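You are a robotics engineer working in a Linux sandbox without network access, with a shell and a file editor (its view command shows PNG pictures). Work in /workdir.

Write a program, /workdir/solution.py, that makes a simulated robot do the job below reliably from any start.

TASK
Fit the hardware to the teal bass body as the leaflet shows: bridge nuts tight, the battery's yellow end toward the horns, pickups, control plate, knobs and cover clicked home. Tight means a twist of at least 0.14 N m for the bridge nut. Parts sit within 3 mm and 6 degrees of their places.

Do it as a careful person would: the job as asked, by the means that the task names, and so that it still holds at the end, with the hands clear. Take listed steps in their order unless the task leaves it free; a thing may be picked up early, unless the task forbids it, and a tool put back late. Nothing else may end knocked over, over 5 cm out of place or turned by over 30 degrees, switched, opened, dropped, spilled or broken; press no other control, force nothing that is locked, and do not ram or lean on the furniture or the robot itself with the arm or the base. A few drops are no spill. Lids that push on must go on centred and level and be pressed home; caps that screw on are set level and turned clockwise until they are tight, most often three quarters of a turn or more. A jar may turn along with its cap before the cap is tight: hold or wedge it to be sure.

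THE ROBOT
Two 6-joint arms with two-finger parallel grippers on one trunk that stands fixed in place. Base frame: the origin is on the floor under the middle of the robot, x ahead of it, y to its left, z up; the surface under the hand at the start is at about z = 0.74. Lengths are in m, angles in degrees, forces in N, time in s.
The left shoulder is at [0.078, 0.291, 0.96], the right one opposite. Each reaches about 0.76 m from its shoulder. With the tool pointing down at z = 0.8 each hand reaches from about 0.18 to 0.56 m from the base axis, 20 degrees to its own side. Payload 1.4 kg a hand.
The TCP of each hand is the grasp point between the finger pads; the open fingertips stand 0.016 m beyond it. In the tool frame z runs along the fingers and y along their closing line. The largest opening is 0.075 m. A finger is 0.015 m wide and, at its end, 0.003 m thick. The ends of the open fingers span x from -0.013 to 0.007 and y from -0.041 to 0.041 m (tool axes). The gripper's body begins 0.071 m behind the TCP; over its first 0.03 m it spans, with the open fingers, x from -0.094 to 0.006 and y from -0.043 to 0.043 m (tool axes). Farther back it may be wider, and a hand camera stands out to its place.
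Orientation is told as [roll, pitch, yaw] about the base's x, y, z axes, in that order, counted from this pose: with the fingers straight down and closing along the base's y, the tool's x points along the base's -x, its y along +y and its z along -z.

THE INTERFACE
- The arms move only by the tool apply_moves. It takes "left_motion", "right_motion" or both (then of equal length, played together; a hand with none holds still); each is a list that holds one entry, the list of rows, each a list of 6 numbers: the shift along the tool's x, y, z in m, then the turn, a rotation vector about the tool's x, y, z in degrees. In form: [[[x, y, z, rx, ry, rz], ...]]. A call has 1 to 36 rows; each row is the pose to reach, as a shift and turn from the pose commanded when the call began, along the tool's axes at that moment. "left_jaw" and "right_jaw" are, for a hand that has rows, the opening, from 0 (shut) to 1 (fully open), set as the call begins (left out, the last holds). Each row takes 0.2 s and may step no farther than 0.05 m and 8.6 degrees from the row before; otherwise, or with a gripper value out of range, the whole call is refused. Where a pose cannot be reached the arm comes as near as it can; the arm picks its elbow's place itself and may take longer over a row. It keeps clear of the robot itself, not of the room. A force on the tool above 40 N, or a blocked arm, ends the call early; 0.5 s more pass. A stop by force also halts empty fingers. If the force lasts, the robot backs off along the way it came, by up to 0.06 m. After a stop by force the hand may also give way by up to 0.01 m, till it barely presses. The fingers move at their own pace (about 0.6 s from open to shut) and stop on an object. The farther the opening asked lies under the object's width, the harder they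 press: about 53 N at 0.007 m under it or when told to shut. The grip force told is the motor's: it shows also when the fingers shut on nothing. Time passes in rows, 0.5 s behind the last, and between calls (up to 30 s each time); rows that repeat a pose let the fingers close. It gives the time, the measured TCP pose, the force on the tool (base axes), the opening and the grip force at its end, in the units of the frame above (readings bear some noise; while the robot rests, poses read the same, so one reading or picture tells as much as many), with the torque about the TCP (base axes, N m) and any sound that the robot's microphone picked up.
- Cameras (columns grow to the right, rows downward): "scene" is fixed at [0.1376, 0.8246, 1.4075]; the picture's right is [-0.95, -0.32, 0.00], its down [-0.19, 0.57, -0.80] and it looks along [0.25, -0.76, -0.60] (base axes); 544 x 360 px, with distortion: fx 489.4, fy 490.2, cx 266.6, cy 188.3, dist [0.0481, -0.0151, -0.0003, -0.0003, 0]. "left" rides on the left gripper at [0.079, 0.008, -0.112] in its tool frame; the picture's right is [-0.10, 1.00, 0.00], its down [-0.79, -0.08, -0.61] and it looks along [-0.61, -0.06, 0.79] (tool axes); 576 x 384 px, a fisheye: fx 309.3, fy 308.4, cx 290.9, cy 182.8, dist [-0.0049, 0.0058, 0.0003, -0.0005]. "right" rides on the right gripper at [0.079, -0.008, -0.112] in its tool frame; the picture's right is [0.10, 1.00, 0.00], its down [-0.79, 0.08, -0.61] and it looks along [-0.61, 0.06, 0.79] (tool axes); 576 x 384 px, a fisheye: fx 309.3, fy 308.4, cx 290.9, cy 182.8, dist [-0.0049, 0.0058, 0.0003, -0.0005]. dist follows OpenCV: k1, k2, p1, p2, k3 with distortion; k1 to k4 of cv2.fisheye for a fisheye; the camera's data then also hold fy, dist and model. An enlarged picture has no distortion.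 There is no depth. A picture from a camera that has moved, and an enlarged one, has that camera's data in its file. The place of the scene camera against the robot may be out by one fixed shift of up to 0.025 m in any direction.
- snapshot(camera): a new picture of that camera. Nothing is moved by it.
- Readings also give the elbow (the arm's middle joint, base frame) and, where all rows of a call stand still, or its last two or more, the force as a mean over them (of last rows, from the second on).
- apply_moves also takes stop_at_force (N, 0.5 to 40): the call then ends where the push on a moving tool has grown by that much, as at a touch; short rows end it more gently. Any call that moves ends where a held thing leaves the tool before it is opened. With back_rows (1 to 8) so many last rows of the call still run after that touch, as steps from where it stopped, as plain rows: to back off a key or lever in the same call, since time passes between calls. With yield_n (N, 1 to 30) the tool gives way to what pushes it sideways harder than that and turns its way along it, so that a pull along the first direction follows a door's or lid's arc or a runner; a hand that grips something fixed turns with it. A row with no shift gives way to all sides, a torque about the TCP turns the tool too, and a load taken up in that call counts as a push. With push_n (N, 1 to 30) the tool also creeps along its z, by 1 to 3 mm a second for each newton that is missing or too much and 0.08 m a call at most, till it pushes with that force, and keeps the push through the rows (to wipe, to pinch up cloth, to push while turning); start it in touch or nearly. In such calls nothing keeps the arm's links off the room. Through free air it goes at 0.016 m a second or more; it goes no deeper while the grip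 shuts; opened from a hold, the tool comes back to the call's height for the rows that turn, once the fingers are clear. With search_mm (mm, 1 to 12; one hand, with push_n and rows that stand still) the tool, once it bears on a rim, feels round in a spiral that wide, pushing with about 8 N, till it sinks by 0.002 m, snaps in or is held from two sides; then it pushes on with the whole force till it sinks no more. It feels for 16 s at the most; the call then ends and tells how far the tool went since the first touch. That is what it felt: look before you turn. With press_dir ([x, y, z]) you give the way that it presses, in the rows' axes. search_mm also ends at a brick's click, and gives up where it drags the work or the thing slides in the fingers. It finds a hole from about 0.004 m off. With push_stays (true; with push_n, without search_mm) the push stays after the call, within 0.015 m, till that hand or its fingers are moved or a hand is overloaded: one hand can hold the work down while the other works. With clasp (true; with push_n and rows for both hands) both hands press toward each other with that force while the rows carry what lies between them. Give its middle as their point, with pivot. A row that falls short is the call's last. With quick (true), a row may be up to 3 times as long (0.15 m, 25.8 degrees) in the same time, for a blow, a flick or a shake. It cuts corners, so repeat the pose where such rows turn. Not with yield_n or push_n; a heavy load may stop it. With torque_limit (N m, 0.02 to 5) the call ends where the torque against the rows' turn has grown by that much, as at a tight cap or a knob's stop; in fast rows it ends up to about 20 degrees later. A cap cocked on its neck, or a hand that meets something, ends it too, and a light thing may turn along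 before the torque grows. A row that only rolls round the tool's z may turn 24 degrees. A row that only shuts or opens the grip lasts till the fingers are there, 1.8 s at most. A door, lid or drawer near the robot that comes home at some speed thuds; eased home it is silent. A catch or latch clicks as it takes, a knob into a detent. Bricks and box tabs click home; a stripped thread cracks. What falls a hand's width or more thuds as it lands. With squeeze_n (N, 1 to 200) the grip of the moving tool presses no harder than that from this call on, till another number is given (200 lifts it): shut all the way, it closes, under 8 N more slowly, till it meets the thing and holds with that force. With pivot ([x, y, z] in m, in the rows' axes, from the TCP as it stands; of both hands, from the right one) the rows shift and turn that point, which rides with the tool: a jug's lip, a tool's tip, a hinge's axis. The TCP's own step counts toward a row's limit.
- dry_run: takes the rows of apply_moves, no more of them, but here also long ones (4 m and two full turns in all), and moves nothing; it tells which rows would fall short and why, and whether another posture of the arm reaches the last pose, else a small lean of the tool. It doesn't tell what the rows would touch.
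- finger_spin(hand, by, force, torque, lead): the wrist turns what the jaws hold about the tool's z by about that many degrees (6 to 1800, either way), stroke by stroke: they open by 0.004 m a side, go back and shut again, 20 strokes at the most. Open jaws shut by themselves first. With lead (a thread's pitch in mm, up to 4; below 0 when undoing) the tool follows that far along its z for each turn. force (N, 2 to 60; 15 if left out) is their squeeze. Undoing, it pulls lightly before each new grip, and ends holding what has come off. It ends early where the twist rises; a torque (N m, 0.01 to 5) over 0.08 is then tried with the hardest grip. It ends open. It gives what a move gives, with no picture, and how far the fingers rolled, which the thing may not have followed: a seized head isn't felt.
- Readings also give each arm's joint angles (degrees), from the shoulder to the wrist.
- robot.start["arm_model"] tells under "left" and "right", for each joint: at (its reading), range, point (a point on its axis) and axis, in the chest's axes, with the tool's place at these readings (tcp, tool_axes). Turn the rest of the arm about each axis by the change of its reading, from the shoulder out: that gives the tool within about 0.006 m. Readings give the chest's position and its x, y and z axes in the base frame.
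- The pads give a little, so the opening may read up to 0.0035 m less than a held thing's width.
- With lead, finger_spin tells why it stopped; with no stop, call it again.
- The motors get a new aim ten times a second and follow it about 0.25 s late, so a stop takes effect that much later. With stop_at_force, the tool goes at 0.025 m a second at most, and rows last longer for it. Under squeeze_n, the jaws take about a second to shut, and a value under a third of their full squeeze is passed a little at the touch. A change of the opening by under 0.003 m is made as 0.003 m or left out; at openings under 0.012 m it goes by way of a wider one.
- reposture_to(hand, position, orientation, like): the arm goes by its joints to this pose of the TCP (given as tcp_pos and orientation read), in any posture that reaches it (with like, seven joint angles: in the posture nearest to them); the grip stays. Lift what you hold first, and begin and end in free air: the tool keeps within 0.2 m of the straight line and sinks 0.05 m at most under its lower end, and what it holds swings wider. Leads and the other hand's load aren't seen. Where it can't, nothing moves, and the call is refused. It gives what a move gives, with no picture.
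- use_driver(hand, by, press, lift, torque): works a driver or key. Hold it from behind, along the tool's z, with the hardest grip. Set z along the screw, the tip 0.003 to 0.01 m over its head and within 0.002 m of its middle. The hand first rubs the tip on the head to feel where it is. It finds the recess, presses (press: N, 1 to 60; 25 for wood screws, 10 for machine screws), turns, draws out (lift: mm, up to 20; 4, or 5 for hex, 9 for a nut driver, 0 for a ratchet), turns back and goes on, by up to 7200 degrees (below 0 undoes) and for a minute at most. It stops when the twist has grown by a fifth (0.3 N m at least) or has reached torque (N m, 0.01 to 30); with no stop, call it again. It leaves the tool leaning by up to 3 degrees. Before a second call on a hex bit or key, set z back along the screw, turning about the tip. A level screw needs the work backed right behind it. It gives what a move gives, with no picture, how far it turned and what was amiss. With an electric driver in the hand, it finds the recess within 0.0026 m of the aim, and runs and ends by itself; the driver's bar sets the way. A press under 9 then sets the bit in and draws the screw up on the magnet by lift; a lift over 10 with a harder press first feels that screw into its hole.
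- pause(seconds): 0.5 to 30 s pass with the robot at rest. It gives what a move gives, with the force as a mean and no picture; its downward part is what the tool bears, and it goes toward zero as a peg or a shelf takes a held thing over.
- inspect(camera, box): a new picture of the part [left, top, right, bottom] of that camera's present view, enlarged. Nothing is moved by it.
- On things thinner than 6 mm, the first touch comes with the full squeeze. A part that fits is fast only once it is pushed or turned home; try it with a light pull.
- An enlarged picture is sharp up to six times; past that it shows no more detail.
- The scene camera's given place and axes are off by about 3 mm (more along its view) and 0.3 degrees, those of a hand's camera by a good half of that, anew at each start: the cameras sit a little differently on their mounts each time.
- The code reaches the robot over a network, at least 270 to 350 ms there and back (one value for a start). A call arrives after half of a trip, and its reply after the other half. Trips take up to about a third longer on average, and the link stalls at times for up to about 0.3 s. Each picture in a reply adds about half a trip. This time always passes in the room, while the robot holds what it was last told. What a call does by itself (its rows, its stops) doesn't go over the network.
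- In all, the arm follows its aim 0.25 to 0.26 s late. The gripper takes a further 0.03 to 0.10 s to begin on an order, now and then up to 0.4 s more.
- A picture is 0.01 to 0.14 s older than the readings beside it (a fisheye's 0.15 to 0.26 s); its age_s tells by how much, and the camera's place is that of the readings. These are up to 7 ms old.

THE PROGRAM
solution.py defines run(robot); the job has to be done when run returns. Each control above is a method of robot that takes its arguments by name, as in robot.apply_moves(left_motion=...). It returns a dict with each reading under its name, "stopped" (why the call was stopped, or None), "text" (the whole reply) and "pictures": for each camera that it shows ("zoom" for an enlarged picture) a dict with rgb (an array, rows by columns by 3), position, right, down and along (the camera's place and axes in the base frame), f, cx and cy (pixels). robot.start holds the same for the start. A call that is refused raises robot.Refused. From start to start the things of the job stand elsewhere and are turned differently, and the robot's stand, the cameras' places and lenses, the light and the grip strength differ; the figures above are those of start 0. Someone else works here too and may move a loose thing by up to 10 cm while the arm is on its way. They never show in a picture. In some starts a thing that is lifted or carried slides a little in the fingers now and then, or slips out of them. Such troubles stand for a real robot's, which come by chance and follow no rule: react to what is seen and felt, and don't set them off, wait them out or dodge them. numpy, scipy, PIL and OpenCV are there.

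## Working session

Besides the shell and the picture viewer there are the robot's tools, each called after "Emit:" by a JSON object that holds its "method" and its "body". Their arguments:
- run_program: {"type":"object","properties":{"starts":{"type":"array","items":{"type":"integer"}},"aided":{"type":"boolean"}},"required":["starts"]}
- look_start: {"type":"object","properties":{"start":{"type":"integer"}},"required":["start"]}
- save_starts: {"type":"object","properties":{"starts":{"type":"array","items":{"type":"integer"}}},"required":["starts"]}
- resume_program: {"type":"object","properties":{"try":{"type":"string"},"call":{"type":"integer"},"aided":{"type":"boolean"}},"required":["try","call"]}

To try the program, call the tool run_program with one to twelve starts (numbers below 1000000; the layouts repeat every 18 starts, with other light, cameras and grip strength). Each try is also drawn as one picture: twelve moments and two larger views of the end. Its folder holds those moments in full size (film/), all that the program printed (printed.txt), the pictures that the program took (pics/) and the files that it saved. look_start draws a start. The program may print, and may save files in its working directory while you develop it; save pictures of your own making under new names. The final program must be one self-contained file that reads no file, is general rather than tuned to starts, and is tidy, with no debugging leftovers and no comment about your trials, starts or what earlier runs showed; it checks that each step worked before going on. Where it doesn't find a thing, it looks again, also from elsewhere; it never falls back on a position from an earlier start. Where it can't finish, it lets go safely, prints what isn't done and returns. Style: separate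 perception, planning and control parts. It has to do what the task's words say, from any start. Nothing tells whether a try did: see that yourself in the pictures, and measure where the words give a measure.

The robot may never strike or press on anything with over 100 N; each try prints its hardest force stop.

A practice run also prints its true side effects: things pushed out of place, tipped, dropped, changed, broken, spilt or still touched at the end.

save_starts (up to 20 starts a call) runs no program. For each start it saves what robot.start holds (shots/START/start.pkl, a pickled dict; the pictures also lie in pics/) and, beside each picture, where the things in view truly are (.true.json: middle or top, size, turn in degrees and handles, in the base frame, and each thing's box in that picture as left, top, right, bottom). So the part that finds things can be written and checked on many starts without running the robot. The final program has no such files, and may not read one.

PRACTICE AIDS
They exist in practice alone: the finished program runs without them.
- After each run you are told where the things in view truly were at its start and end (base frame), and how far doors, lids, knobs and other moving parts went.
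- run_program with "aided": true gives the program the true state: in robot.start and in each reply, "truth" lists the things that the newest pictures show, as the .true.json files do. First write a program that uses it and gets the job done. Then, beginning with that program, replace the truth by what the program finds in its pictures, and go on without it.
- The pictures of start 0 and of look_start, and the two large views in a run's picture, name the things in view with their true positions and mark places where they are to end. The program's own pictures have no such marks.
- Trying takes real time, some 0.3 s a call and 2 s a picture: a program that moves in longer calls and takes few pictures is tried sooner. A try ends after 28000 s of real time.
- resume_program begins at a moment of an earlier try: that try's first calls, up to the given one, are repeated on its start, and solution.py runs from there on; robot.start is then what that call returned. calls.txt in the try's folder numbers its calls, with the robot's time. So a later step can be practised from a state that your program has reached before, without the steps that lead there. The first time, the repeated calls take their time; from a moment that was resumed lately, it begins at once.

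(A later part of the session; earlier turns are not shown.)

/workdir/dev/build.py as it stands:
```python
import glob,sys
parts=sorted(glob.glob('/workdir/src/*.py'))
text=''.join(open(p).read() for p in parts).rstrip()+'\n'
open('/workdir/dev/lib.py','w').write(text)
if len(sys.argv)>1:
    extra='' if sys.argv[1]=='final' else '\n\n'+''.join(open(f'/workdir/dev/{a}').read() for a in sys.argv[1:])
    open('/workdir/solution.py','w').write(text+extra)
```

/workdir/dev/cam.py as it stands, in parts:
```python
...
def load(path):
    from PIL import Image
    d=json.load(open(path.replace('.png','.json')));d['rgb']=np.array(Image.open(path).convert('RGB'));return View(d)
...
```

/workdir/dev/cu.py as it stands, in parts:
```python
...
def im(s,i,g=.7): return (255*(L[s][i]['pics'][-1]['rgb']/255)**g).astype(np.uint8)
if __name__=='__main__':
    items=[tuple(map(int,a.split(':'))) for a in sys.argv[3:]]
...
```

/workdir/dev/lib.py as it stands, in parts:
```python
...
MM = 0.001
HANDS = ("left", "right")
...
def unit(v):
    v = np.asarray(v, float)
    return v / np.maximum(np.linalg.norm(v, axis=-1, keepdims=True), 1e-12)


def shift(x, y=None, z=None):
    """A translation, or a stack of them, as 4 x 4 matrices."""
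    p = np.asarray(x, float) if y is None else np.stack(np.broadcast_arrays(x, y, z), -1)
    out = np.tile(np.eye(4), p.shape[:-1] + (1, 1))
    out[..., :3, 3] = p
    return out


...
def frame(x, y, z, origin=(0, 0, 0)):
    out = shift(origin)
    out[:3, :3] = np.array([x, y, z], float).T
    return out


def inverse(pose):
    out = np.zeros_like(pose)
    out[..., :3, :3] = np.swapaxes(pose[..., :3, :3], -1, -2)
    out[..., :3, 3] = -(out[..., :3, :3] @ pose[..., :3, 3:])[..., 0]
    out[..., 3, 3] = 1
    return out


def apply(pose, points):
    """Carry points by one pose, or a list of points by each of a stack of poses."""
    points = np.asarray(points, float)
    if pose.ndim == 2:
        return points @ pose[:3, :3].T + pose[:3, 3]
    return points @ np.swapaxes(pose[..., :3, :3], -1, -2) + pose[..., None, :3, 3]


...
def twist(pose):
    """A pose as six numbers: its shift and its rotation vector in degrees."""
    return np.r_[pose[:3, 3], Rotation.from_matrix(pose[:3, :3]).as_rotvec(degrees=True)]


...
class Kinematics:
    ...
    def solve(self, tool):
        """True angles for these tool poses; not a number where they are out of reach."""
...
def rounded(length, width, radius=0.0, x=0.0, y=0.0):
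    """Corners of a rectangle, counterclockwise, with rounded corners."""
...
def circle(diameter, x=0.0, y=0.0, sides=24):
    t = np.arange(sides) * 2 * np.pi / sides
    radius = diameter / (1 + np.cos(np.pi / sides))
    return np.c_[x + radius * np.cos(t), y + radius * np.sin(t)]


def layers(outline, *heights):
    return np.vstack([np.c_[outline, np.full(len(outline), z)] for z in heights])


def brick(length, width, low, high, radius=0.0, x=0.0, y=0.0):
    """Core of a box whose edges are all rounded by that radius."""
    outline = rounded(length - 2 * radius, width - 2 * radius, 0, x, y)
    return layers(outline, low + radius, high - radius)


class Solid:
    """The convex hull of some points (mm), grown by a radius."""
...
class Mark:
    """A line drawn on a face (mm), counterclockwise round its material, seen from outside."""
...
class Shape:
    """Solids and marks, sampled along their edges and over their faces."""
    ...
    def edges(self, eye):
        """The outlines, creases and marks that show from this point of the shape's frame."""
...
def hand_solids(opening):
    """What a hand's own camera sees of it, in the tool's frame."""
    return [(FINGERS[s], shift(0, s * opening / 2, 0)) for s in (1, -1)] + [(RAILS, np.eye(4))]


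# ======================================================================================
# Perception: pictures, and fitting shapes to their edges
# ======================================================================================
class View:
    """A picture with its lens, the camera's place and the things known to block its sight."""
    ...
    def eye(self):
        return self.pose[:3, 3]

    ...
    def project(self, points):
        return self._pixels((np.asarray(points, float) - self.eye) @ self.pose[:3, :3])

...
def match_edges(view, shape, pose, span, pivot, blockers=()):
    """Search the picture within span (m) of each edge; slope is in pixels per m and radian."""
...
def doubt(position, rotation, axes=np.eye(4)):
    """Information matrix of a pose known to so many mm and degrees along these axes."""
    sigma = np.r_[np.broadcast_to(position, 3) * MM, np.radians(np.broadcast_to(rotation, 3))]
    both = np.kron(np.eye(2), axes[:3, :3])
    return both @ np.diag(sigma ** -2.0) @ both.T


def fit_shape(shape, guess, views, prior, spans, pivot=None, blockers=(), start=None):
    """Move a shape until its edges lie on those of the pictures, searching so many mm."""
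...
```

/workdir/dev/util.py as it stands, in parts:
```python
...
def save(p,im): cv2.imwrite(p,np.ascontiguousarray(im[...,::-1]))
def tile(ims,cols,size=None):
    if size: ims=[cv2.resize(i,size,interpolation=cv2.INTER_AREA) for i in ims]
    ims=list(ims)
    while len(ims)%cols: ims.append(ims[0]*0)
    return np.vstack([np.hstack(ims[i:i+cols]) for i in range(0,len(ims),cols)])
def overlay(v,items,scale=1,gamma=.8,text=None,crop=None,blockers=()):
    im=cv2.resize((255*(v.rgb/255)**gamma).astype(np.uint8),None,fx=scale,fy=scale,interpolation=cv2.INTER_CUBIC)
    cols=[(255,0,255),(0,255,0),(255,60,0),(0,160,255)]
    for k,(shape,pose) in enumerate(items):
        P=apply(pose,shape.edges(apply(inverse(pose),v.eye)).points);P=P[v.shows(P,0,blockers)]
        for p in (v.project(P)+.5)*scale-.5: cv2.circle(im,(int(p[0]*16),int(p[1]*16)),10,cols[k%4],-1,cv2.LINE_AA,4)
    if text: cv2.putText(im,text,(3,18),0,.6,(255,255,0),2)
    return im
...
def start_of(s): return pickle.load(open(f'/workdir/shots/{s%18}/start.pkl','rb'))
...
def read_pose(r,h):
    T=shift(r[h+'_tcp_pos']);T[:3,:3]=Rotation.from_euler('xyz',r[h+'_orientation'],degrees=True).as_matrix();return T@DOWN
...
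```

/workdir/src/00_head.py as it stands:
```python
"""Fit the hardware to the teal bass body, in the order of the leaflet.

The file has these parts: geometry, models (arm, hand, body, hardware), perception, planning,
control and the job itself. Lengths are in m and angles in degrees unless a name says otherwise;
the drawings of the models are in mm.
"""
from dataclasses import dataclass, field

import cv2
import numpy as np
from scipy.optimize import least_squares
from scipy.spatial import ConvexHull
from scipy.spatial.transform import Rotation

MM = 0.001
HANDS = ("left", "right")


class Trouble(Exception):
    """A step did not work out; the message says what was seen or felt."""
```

View /tmp/b.png

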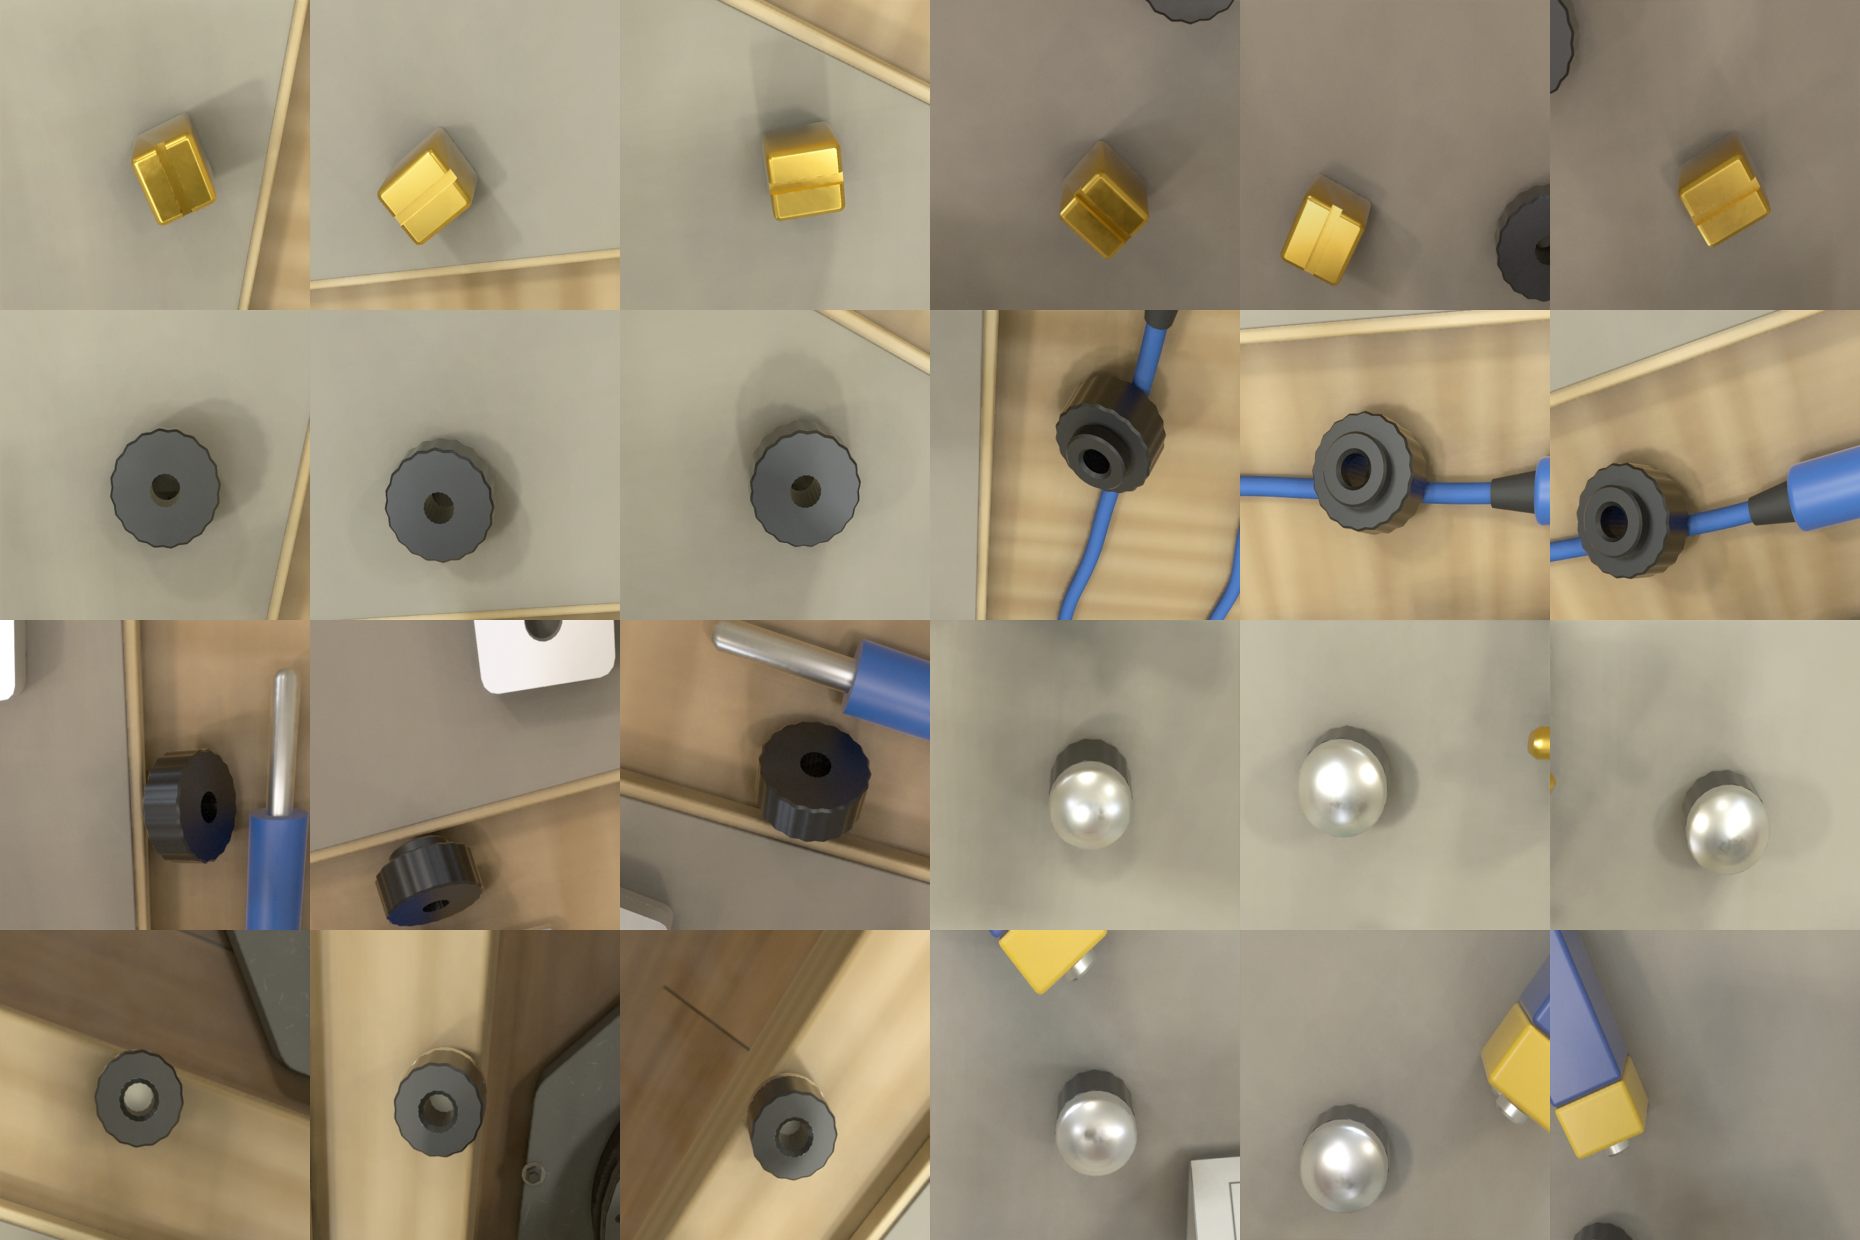

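View /tmp/a.png

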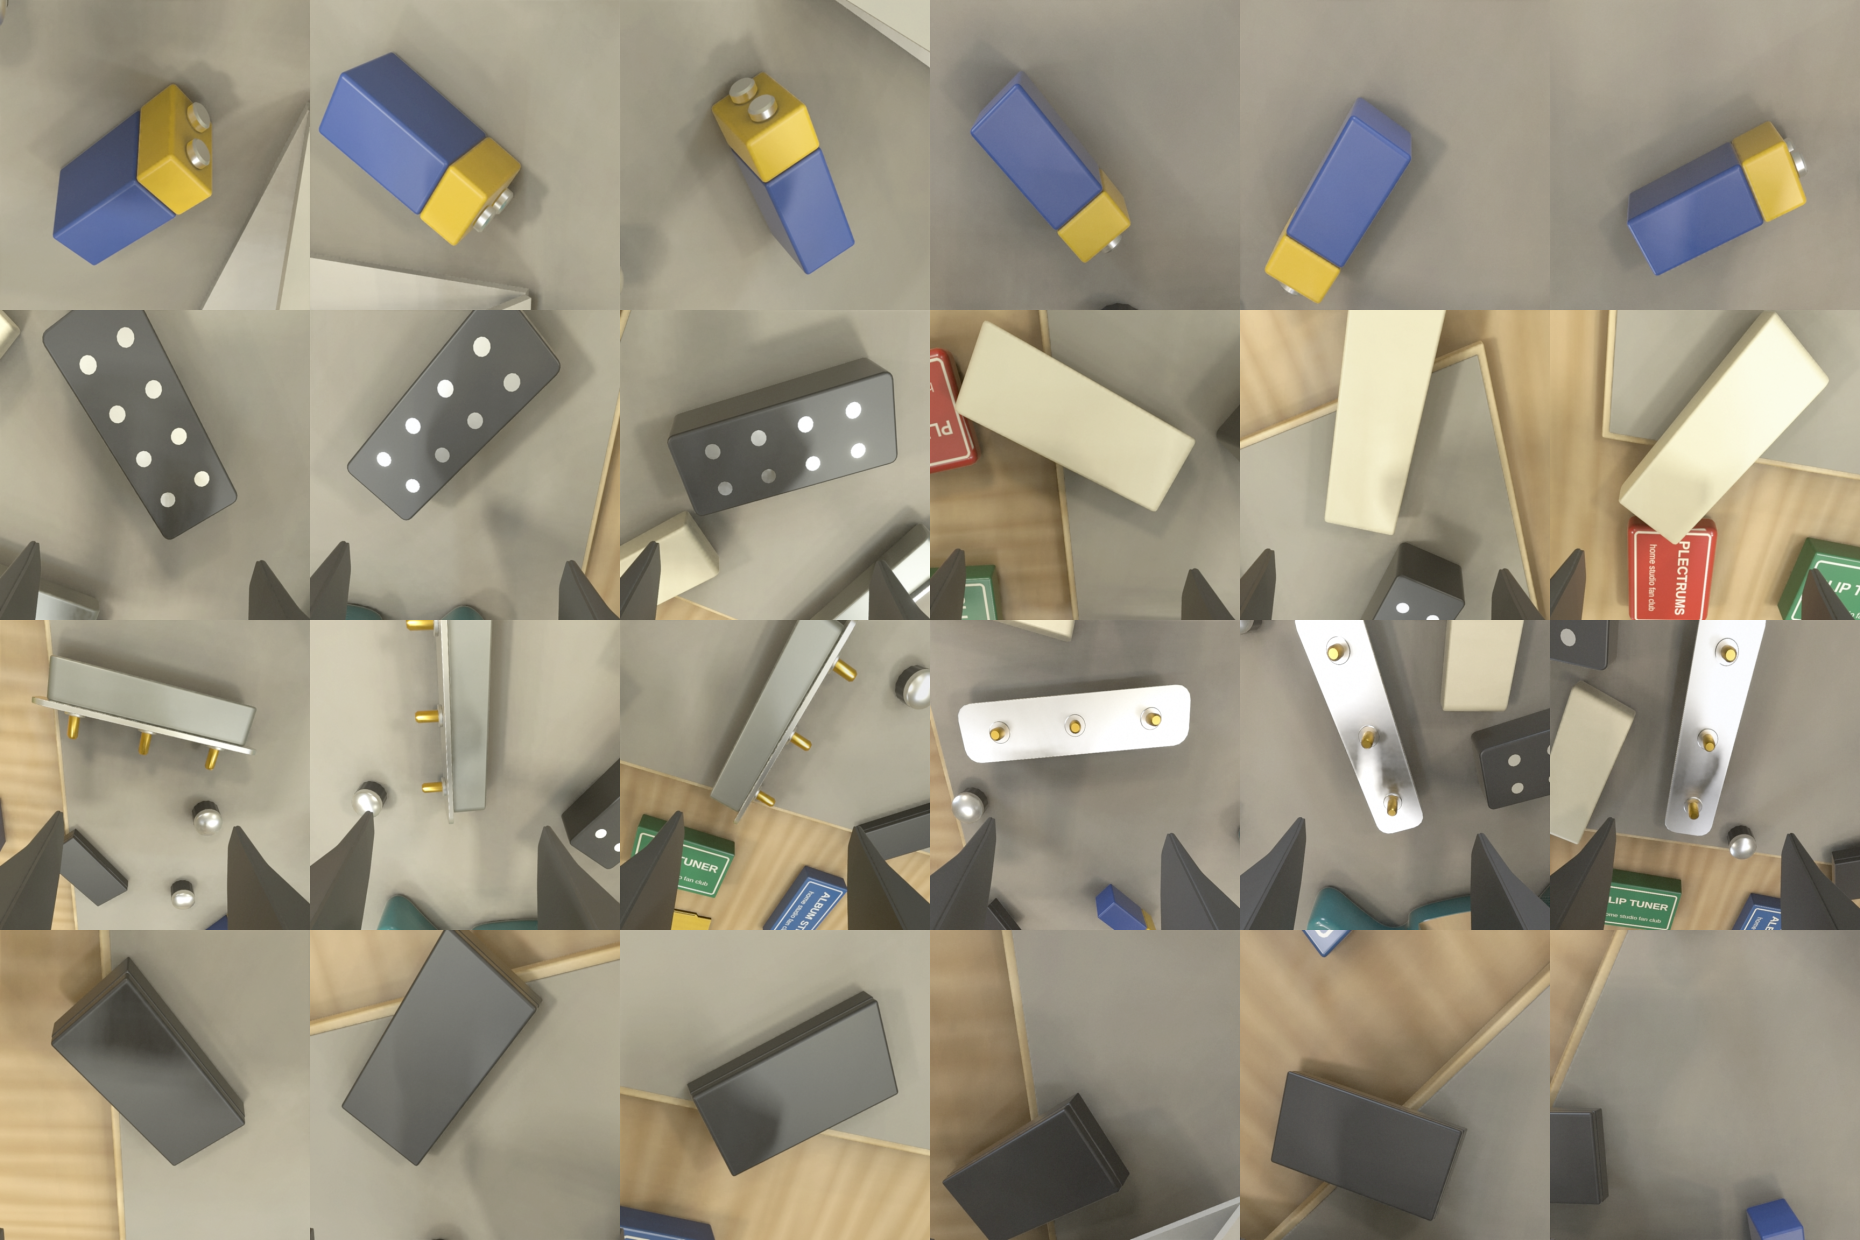

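```bash
cd /workdir/dev; cat > fg.py <<'EOF'
from util import *
L=pickle.load(open('/workdir/runs/008_start7/log.pkl','rb'))
ims=[]
for e in L:
    if e['tag']!='self': continue
    A=read_pose(e['r'],'right');w=e['r']['right_width']
    v=View(e['pics'][1]);v.pose=inverse(A)@v.pose
    print(w,twist(v.pose))
    ims.append(overlay(v,hand_solids(w),1.5,.55))
save('/tmp/a.png',tile(ims,2))
EOF
python3 fg.py
```

```text
0.0747 [  0.08  -0.01  -0.11 -30.58 -27.76  81.03]
0.0446 [  0.08  -0.01  -0.11 -30.56 -27.8   81.09]
0.0226 [  0.08  -0.01  -0.11 -30.56 -27.82  81.11]
0.0 [  0.08  -0.01  -0.11 -30.56 -27.83  81.12]
```

View /tmp/a.png

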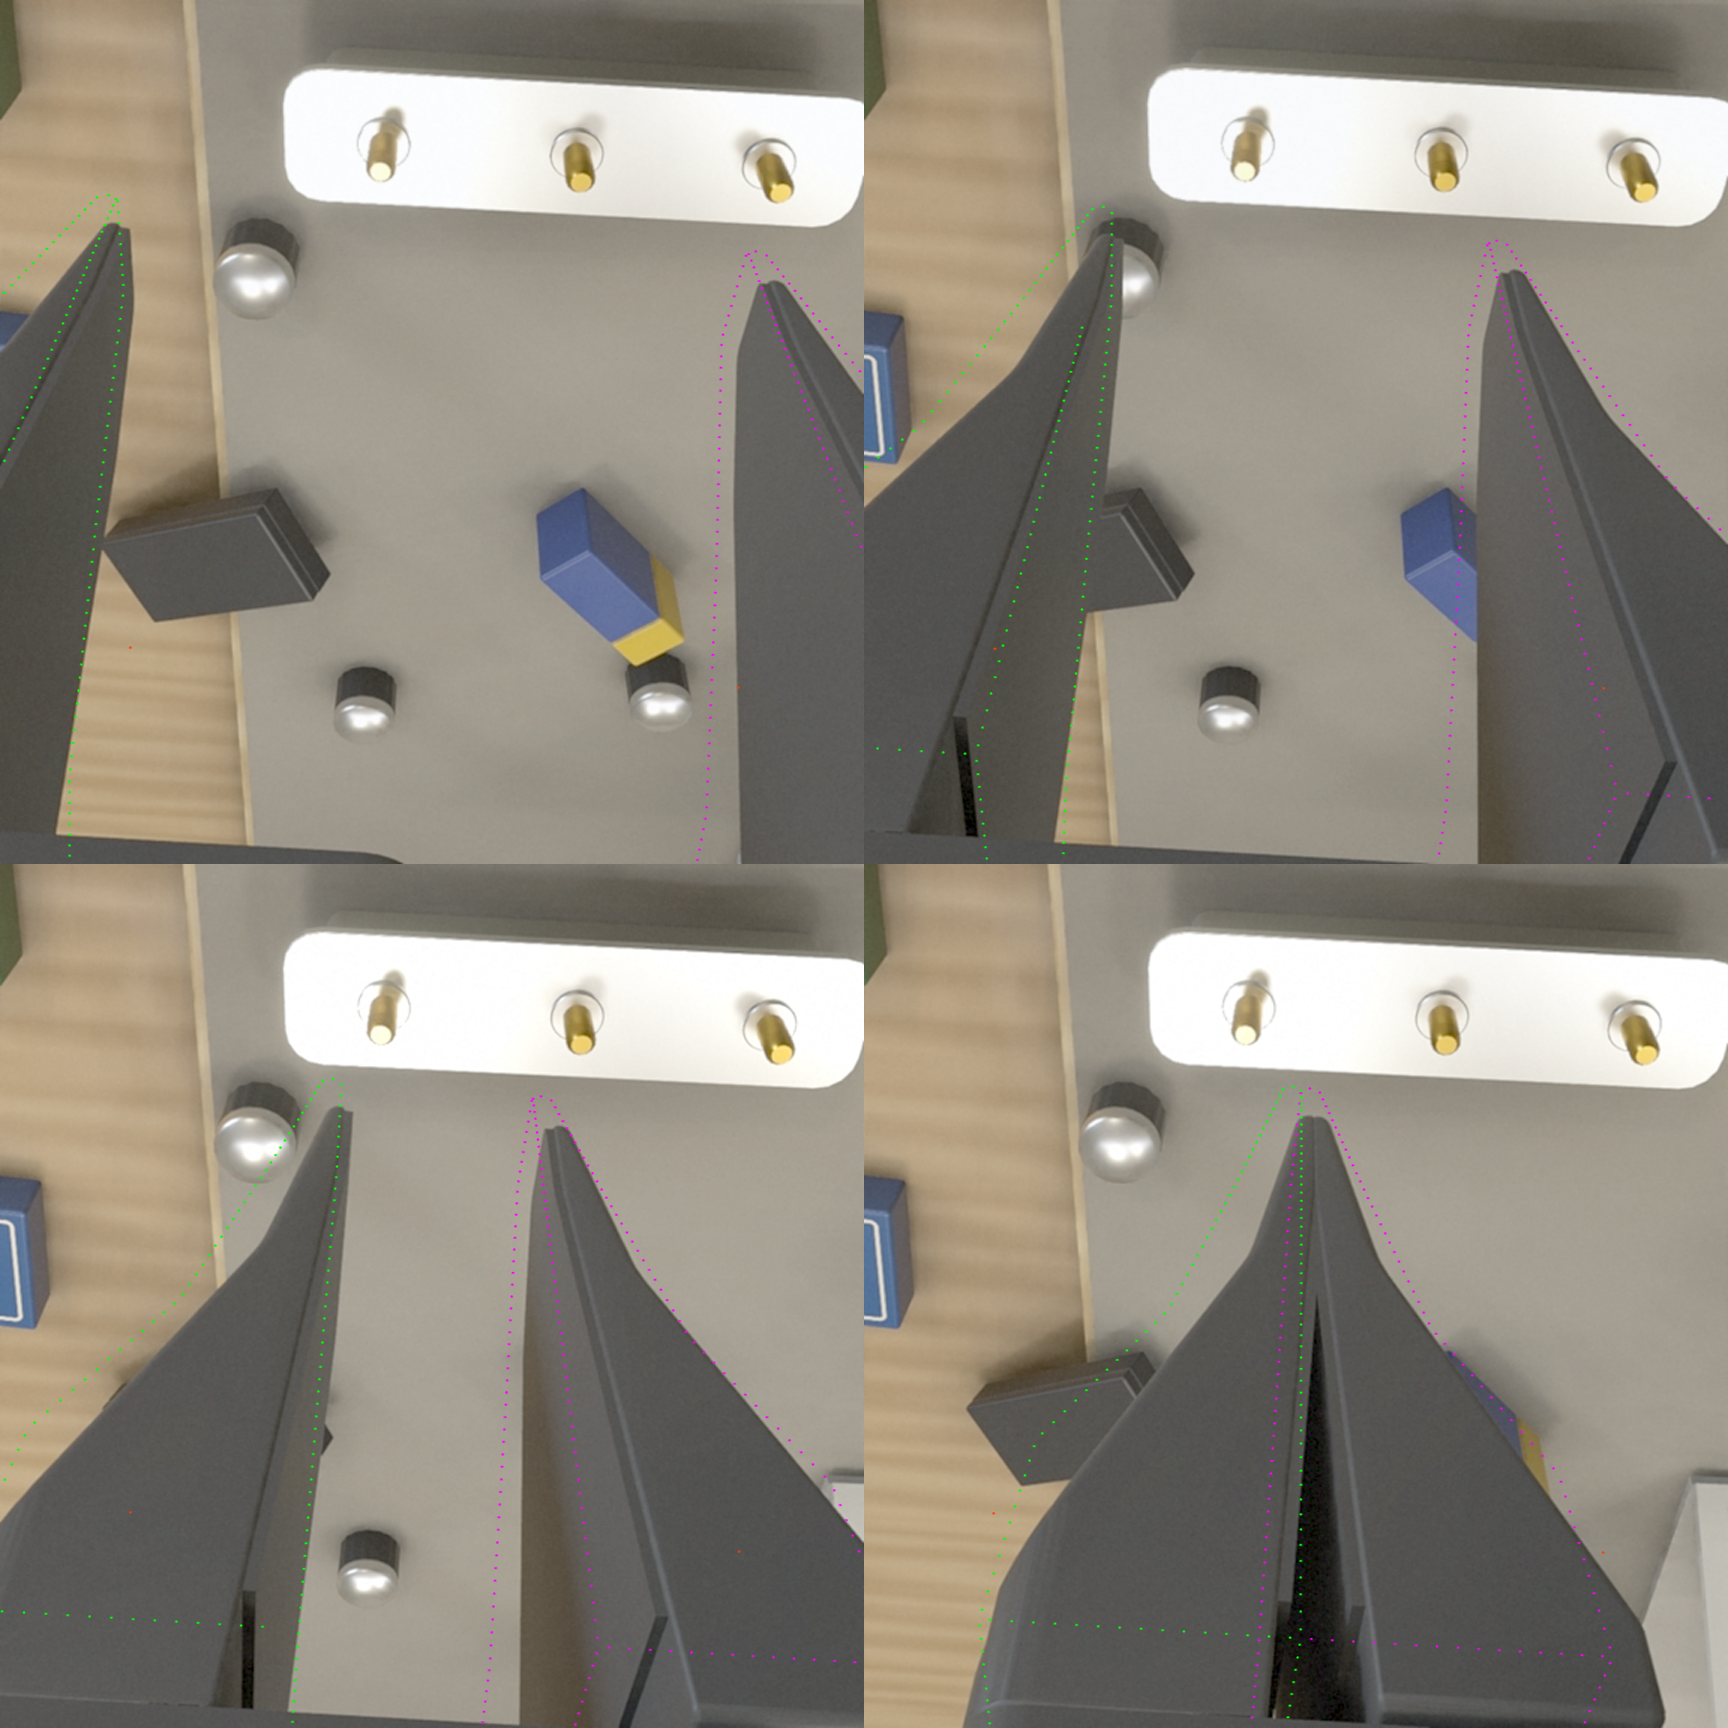

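```bash
cd /workdir/dev; cat > fg2.py <<'EOF'
from util import *
def fing(side,w,tz=16,nx=6.5,f0=-6.5,t0=2,h1=21,f1=-25,t1=5,f2=-46,t2=13,f3=-70,t3=21,fl=2,n3=6.5,i0=0):
    def piece(rows):
        return Solid([(x, side*(w*500+y), tz-h) for h,far,near,inner,thick in rows for x in (far,near) for y in (inner,thick)],'black')
    a=(0,f0,nx,i0,t0);b=(h1,f1,nx,i0,t1);c=(42,f2,nx,fl*.5,t2);d=(58,f3,n3,fl,t3)
    return [piece([a,b]),piece([b,c]),piece([c,d])]
def make(w,**p): return Shape(fing(1,w,**p)+fing(-1,w,**p),step=1.5,creases=0)
def views():
    out=[]
    for s in(7,9):
        L=pickle.load(open(f'/workdir/runs/008_start{s}/log.pkl','rb'));g=[]
        for e in L:
            if e['tag']!='self': continue
            A=read_pose(e['r'],'right');w=e['r']['right_width']
            v=View(e['pics'][1]);v.pose=inverse(A)@v.pose;g.append((v,w))
        out.append(g)
    return out
if __name__=='__main__':
    G=views()
    p=dict(f0=-6.5,t0=2,h1=21,f1=-25,t1=5,f2=-46,t2=13,f3=-70,t3=21,fl=2,n3=6.5,i0=0);names=list(p)
    poses=[np.eye(4) for g in G]
    from scipy.spatial import cKDTree
    x=np.array(list(p.values()),float);x0=x.copy();sg=np.array([1,1,3,5,2,5,3,8,4,2,2,.3])
    mv=np.zeros((2,3))
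    for it,span in enumerate((5,4,3,2,1.5,1,1,.7,.7)):
        n=len(x);H=np.diag(np.r_[sg**-2.,np.ones(6)/2**2]);b=H@np.r_[x0-x,-mv.ravel()]
        for gi,g in enumerate(G):
            pose=shift(mv[gi]*MM)
            for v,w in g:
                sh=make(w,**dict(zip(names,x)));m=match_edges(v,sh,pose,span*MM,pose[:3,3])
                def dist(sh):
                    e=sh.edges(apply(inverse(pose),v.eye));P=apply(pose,e.points);uv=v.project(P);t=unit(v.project(P+1e-4*e.along)-uv)
                    nn=t[:,::-1]*[1,-1];sc=20
                    key=lambda uv,n:np.c_[uv,sc*(n[:,0]**2-n[:,1]**2),sc*2*n[:,0]*n[:,1]]
                    d,i=cKDTree(key(uv,nn)).query(key(m.pixels,m.normal))
                    return ((uv[i]-m.pixels)*nn[i]).sum(1)*np.sign((nn[i]*m.normal).sum(1))
                D=np.array([dist(make(w,**dict(zip(names,x+.1*e)))) for e in np.eye(n)]).T/.1;D[abs(D)>20]=0
                J=np.zeros((len(D),n+6));J[:,:n]=D;J[:,n+3*gi:n+3*gi+3]=m.slope[:,:3]*MM
                o=m.strength**2*np.exp(-.5*(m.offset/(.6*span*7))**2);k=o.argmax(1);i=np.arange(len(k));wt=o[i,k]*m.weight*(m.pixels[:,1]<540)
                H+=(J*wt[:,None]).T@J;b+=J.T@(wt*m.offset[i,k])
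        d=np.linalg.solve(H,b);x+=d[:n];mv+=d[n:].reshape(2,3)
    p=dict(zip(names,x.round(2).tolist()));print(p,mv)
    save('/tmp/a.png',tile([overlay(v,[(make(w,**p),shift(mv[0]*MM))],1.3,.55) for v,w in G[0]],2))
    sh=make(.075,**p);R=[]
    for s in range(18):
        st=start_of(s)
        for h in HANDS:
            v=View(st['pictures'][h]);v.pose=inverse(read_pose(st,h))@v.pose
            f=fit_shape(sh,np.eye(4),[v],doubt(2.5,.2),(5,3,2,1,1));R.append(np.r_[twist(f.pose)[:3]/MM,f.support,st[h+'_width']/MM])
    R=np.array(R);print(R.mean(0),R.std(0));print(R[::2].mean(0),R[1::2].mean(0));print(R[14:20])
EOF
python3 fg2.py
```

```text
{'f0': -7.59, 't0': 2.35, 'h1': 25.56, 'f1': -25.86, 't1': 6.81, 'f2': -41.91, 't2': 13.5, 'f3': -71.08, 't3': 23.92, 'fl': 3.06, 'n3': 1.56, 'i0': 0.1} [[-1.85  1.6  -2.72]
 [ 1.82  0.76 -1.76]]
[ 0.69 -0.03 -0.99  0.54 74.99] [1.41 1.11 1.52 0.02 0.07]
[ 0.82  0.2  -0.99  0.54 74.99] [ 0.56 -0.25 -0.98  0.53 74.99]
[[ 2.17 -0.11  1.04  0.55 75.  ]
 [-1.29  1.41 -3.08  0.5  75.  ]
 [-2.26  1.1  -1.61  0.55 75.  ]
 [ 2.19 -0.53 -2.41  0.54 75.  ]
 [-1.24 -0.6   0.68  0.57 74.9 ]
 [ 1.73  0.51 -1.92  0.55 74.9 ]]
```

View /tmp/a.png

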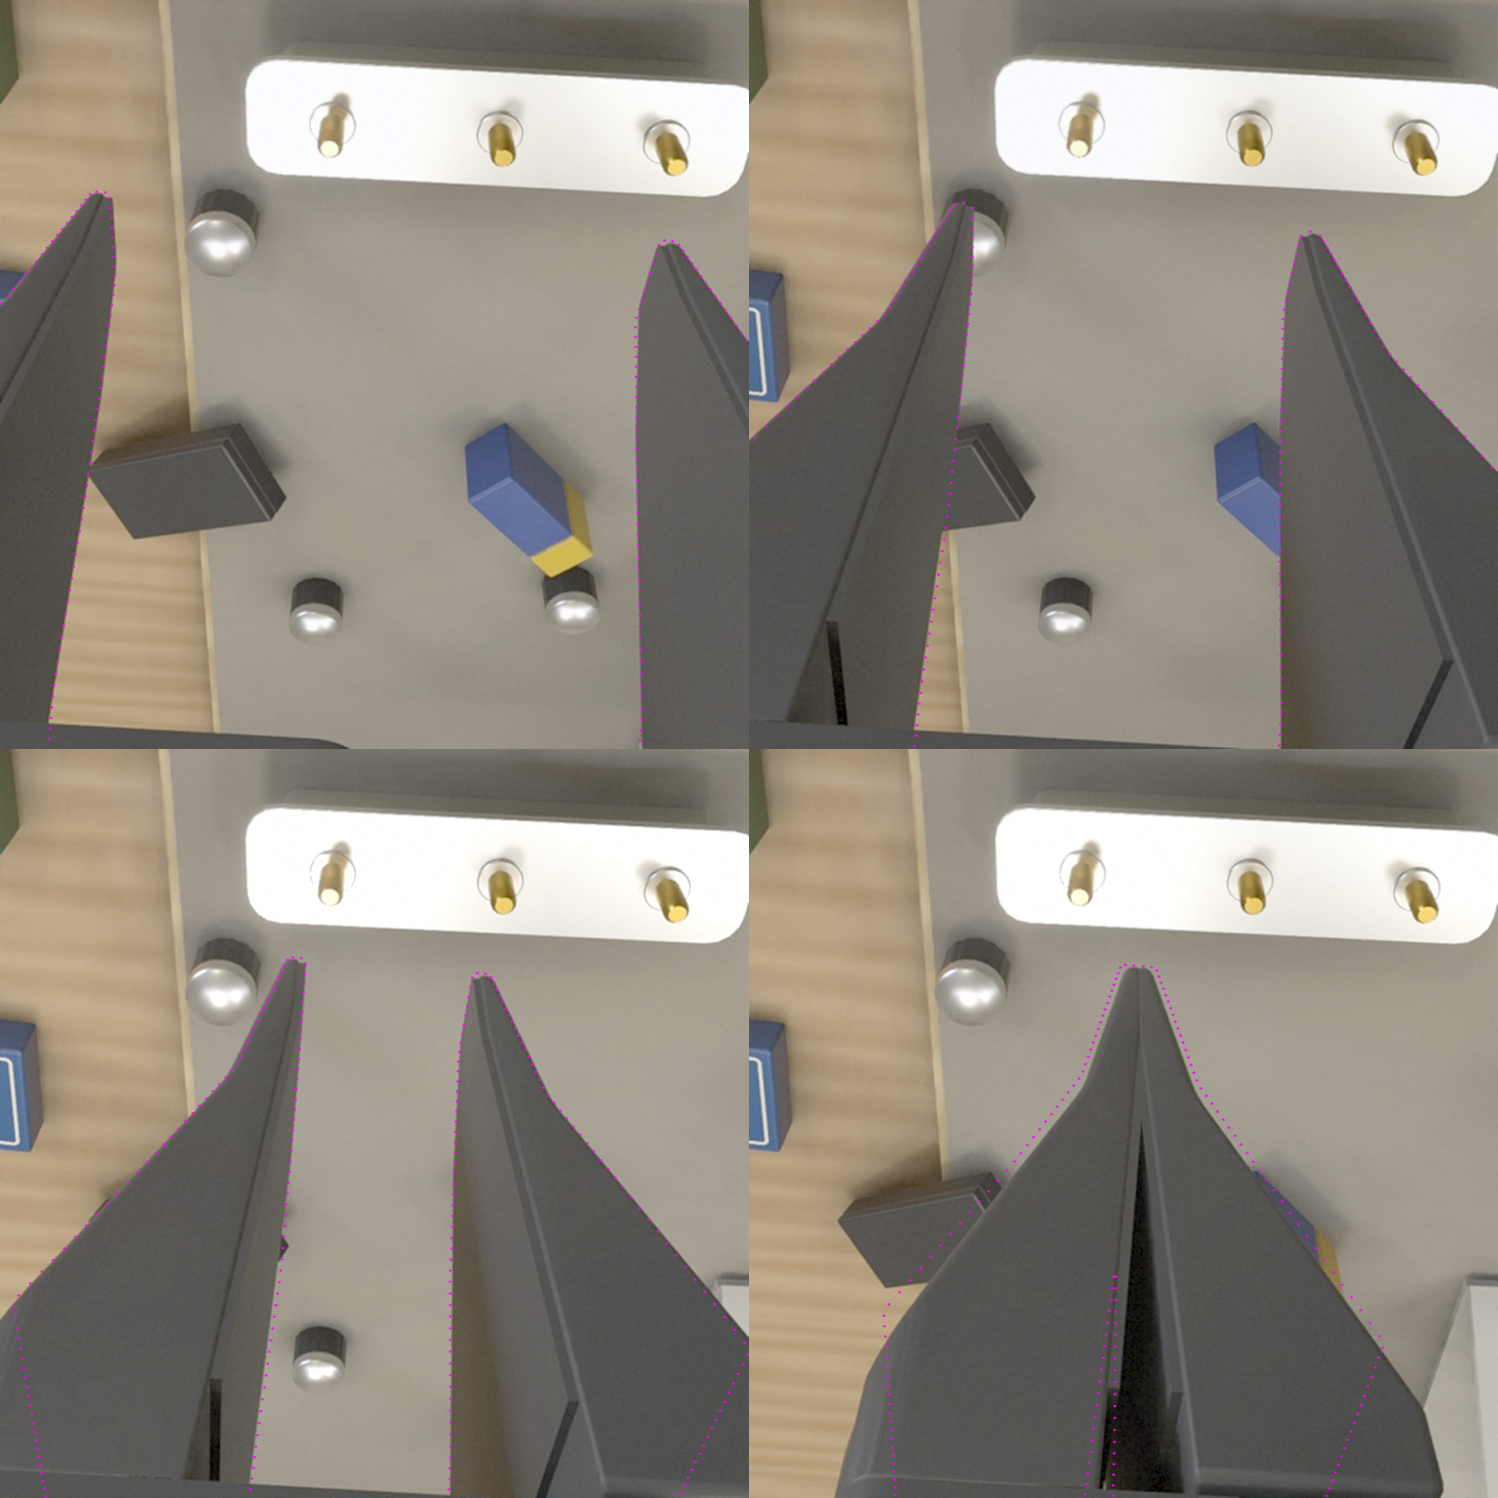

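```bash
cd /workdir; cat > src/40_models.py <<'EOF'
# ======================================================================================
# Models: the hand, the bass body and its hardware
# ======================================================================================

TIP = 0.016
OPEN = 0.075

# Sections of a finger (mm): tool z, far and near edge along x, inner and outer face along y.
FINGER_SECTIONS = [(15, -6.9, 7.2, 0.1, 2.35), (-10.6, -25.2, 7.2, 0.1, 6.8),
                   (-27, -41.2, 7.2, 1.5, 13.5), (-43, -70.4, 2.3, 3.1, 23.9),
                   (-62, -95, 7, 3.1, 26)]


def finger_shape(side, sections):
    return Shape([Solid([(x, side * y, z) for z, far, near, inner, outer in pair
                         for x in (far, near) for y in (inner, outer)], "black")
                  for pair in zip(sections, sections[1:])], step=1.5, creases=0)


FINGERS = {side: finger_shape(side, FINGER_SECTIONS) for side in (1, -1)}
FINGER_ENDS = {side: finger_shape(side, FINGER_SECTIONS[:3]) for side in (1, -1)}
RAILS = Shape([Solid(brick(104, 90, -100, -61, x=-44), "black")], step=50)


def hand_solids(opening):
    """What a hand's own camera sees of it, in the tool's frame."""
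    return [(FINGERS[s], shift(0, s * opening / 2, 0)) for s in (1, -1)] + [(RAILS, np.eye(4))]


def spline(points, parts=4):
    points, count = np.array(points, float), len(points)
    run = np.r_[0, np.cumsum(np.linalg.norm(np.diff(points, axis=0), axis=1) ** 0.5)]
    at = np.interp(np.linspace(0, count - 1, parts * (count - 1) + 1), np.arange(count), run)
    return CubicSpline(run, points)(at)


# The body's frame has its origin in the top face and x toward the horns.
BODY_HEIGHT, BODY_FILLET = 0.040, 4.7
BODY_OUTLINE = spline([
    (152.4, 27.7), (146.1, 34.6), (136.7, 42.6), (136.3, 59.2), (149.7, 71.5), (170.5, 80.3),
    (190.5, 87.9), (194.1, 95), (184.1, 103.6), (159.9, 107.3), (125.2, 105.9), (90.5, 99),
    (55.1, 93.9), (19.9, 99.4), (-15.3, 111.2), (-50.3, 123.6), (-89.9, 127), (-124.6, 120.1),
    (-157.6, 97.5), (-181.6, 63.4), (-194, 19.5), (-197.4, -25), (-192.8, -64.2),
    (-175.4, -96.6), (-147.6, -120.7), (-99.8, -132.8), (-60.6, -129.8), (-20.7, -117.9),
    (19.2, -102.9), (54.9, -96.2), (90.3, -101), (119.9, -103.3), (146.9, -99.1),
    (157.3, -90.4), (150.2, -79.8), (135.6, -68.5), (123.7, -54.6), (128.3, -39.4),
    (141.5, -31.9), (152.4, -30.7)])
NECK_POCKET = np.array([(150, 27.9), (87.5, 27.9), (84.5, 24.9), (84.5, -24.9), (87.5, -27.9),
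                        (150, -27.9)])
CAVITIES = [rounded(37.2, 91.2, 3.4, -55.5), rounded(21.2, 91.2, 3.4, 24.5),
            rounded(109.2, 23.2, 4.3, -85.5, -100)]
STUDS, STUD_HEIGHT = [(-135.5, -54.2), (-135.5, 54.2)], 20.5
BOX, BOX_HEIGHT = (-75.5, 95), 8

BODY = Shape(
    [Solid(layers(circle(4.8, *stud, 12), 0, STUD_HEIGHT), "chrome") for stud in STUDS]
    + [Solid(brick(56.1, 24.7, 0, BOX_HEIGHT, 0, *BOX), "black")],
    [Mark(layers(cavity, 0), "black") for cavity in CAVITIES]
    + [Mark(layers(BODY_OUTLINE, -BODY_FILLET), "teal", 0.5, closed=False, fillet=BODY_FILLET),
       Mark(layers(NECK_POCKET, 0), weight=0.5, closed=False),
       Mark(layers(rounded(50.5, 19.1, 0, *BOX), BOX_HEIGHT), "black")], step=2.5)


EOF
sed -i 's/^from scipy.optimize import least_squares/from scipy.interpolate import CubicSpline\nfrom scipy.optimize import least_squares/' src/00_head.py
python3 dev/build.py; cd dev; cat > t1.py <<'EOF'
from util import *
ims=[]
for s in (0,1,6,9,13,15):
    st=start_of(s)
    for h in HANDS:
        ims.append(st['pictures'][h]['rgb'])
save('/tmp/a.png',tile(ims,4,(450,300)))
EOF
python3 t1.py
```

```text
(no output)
```

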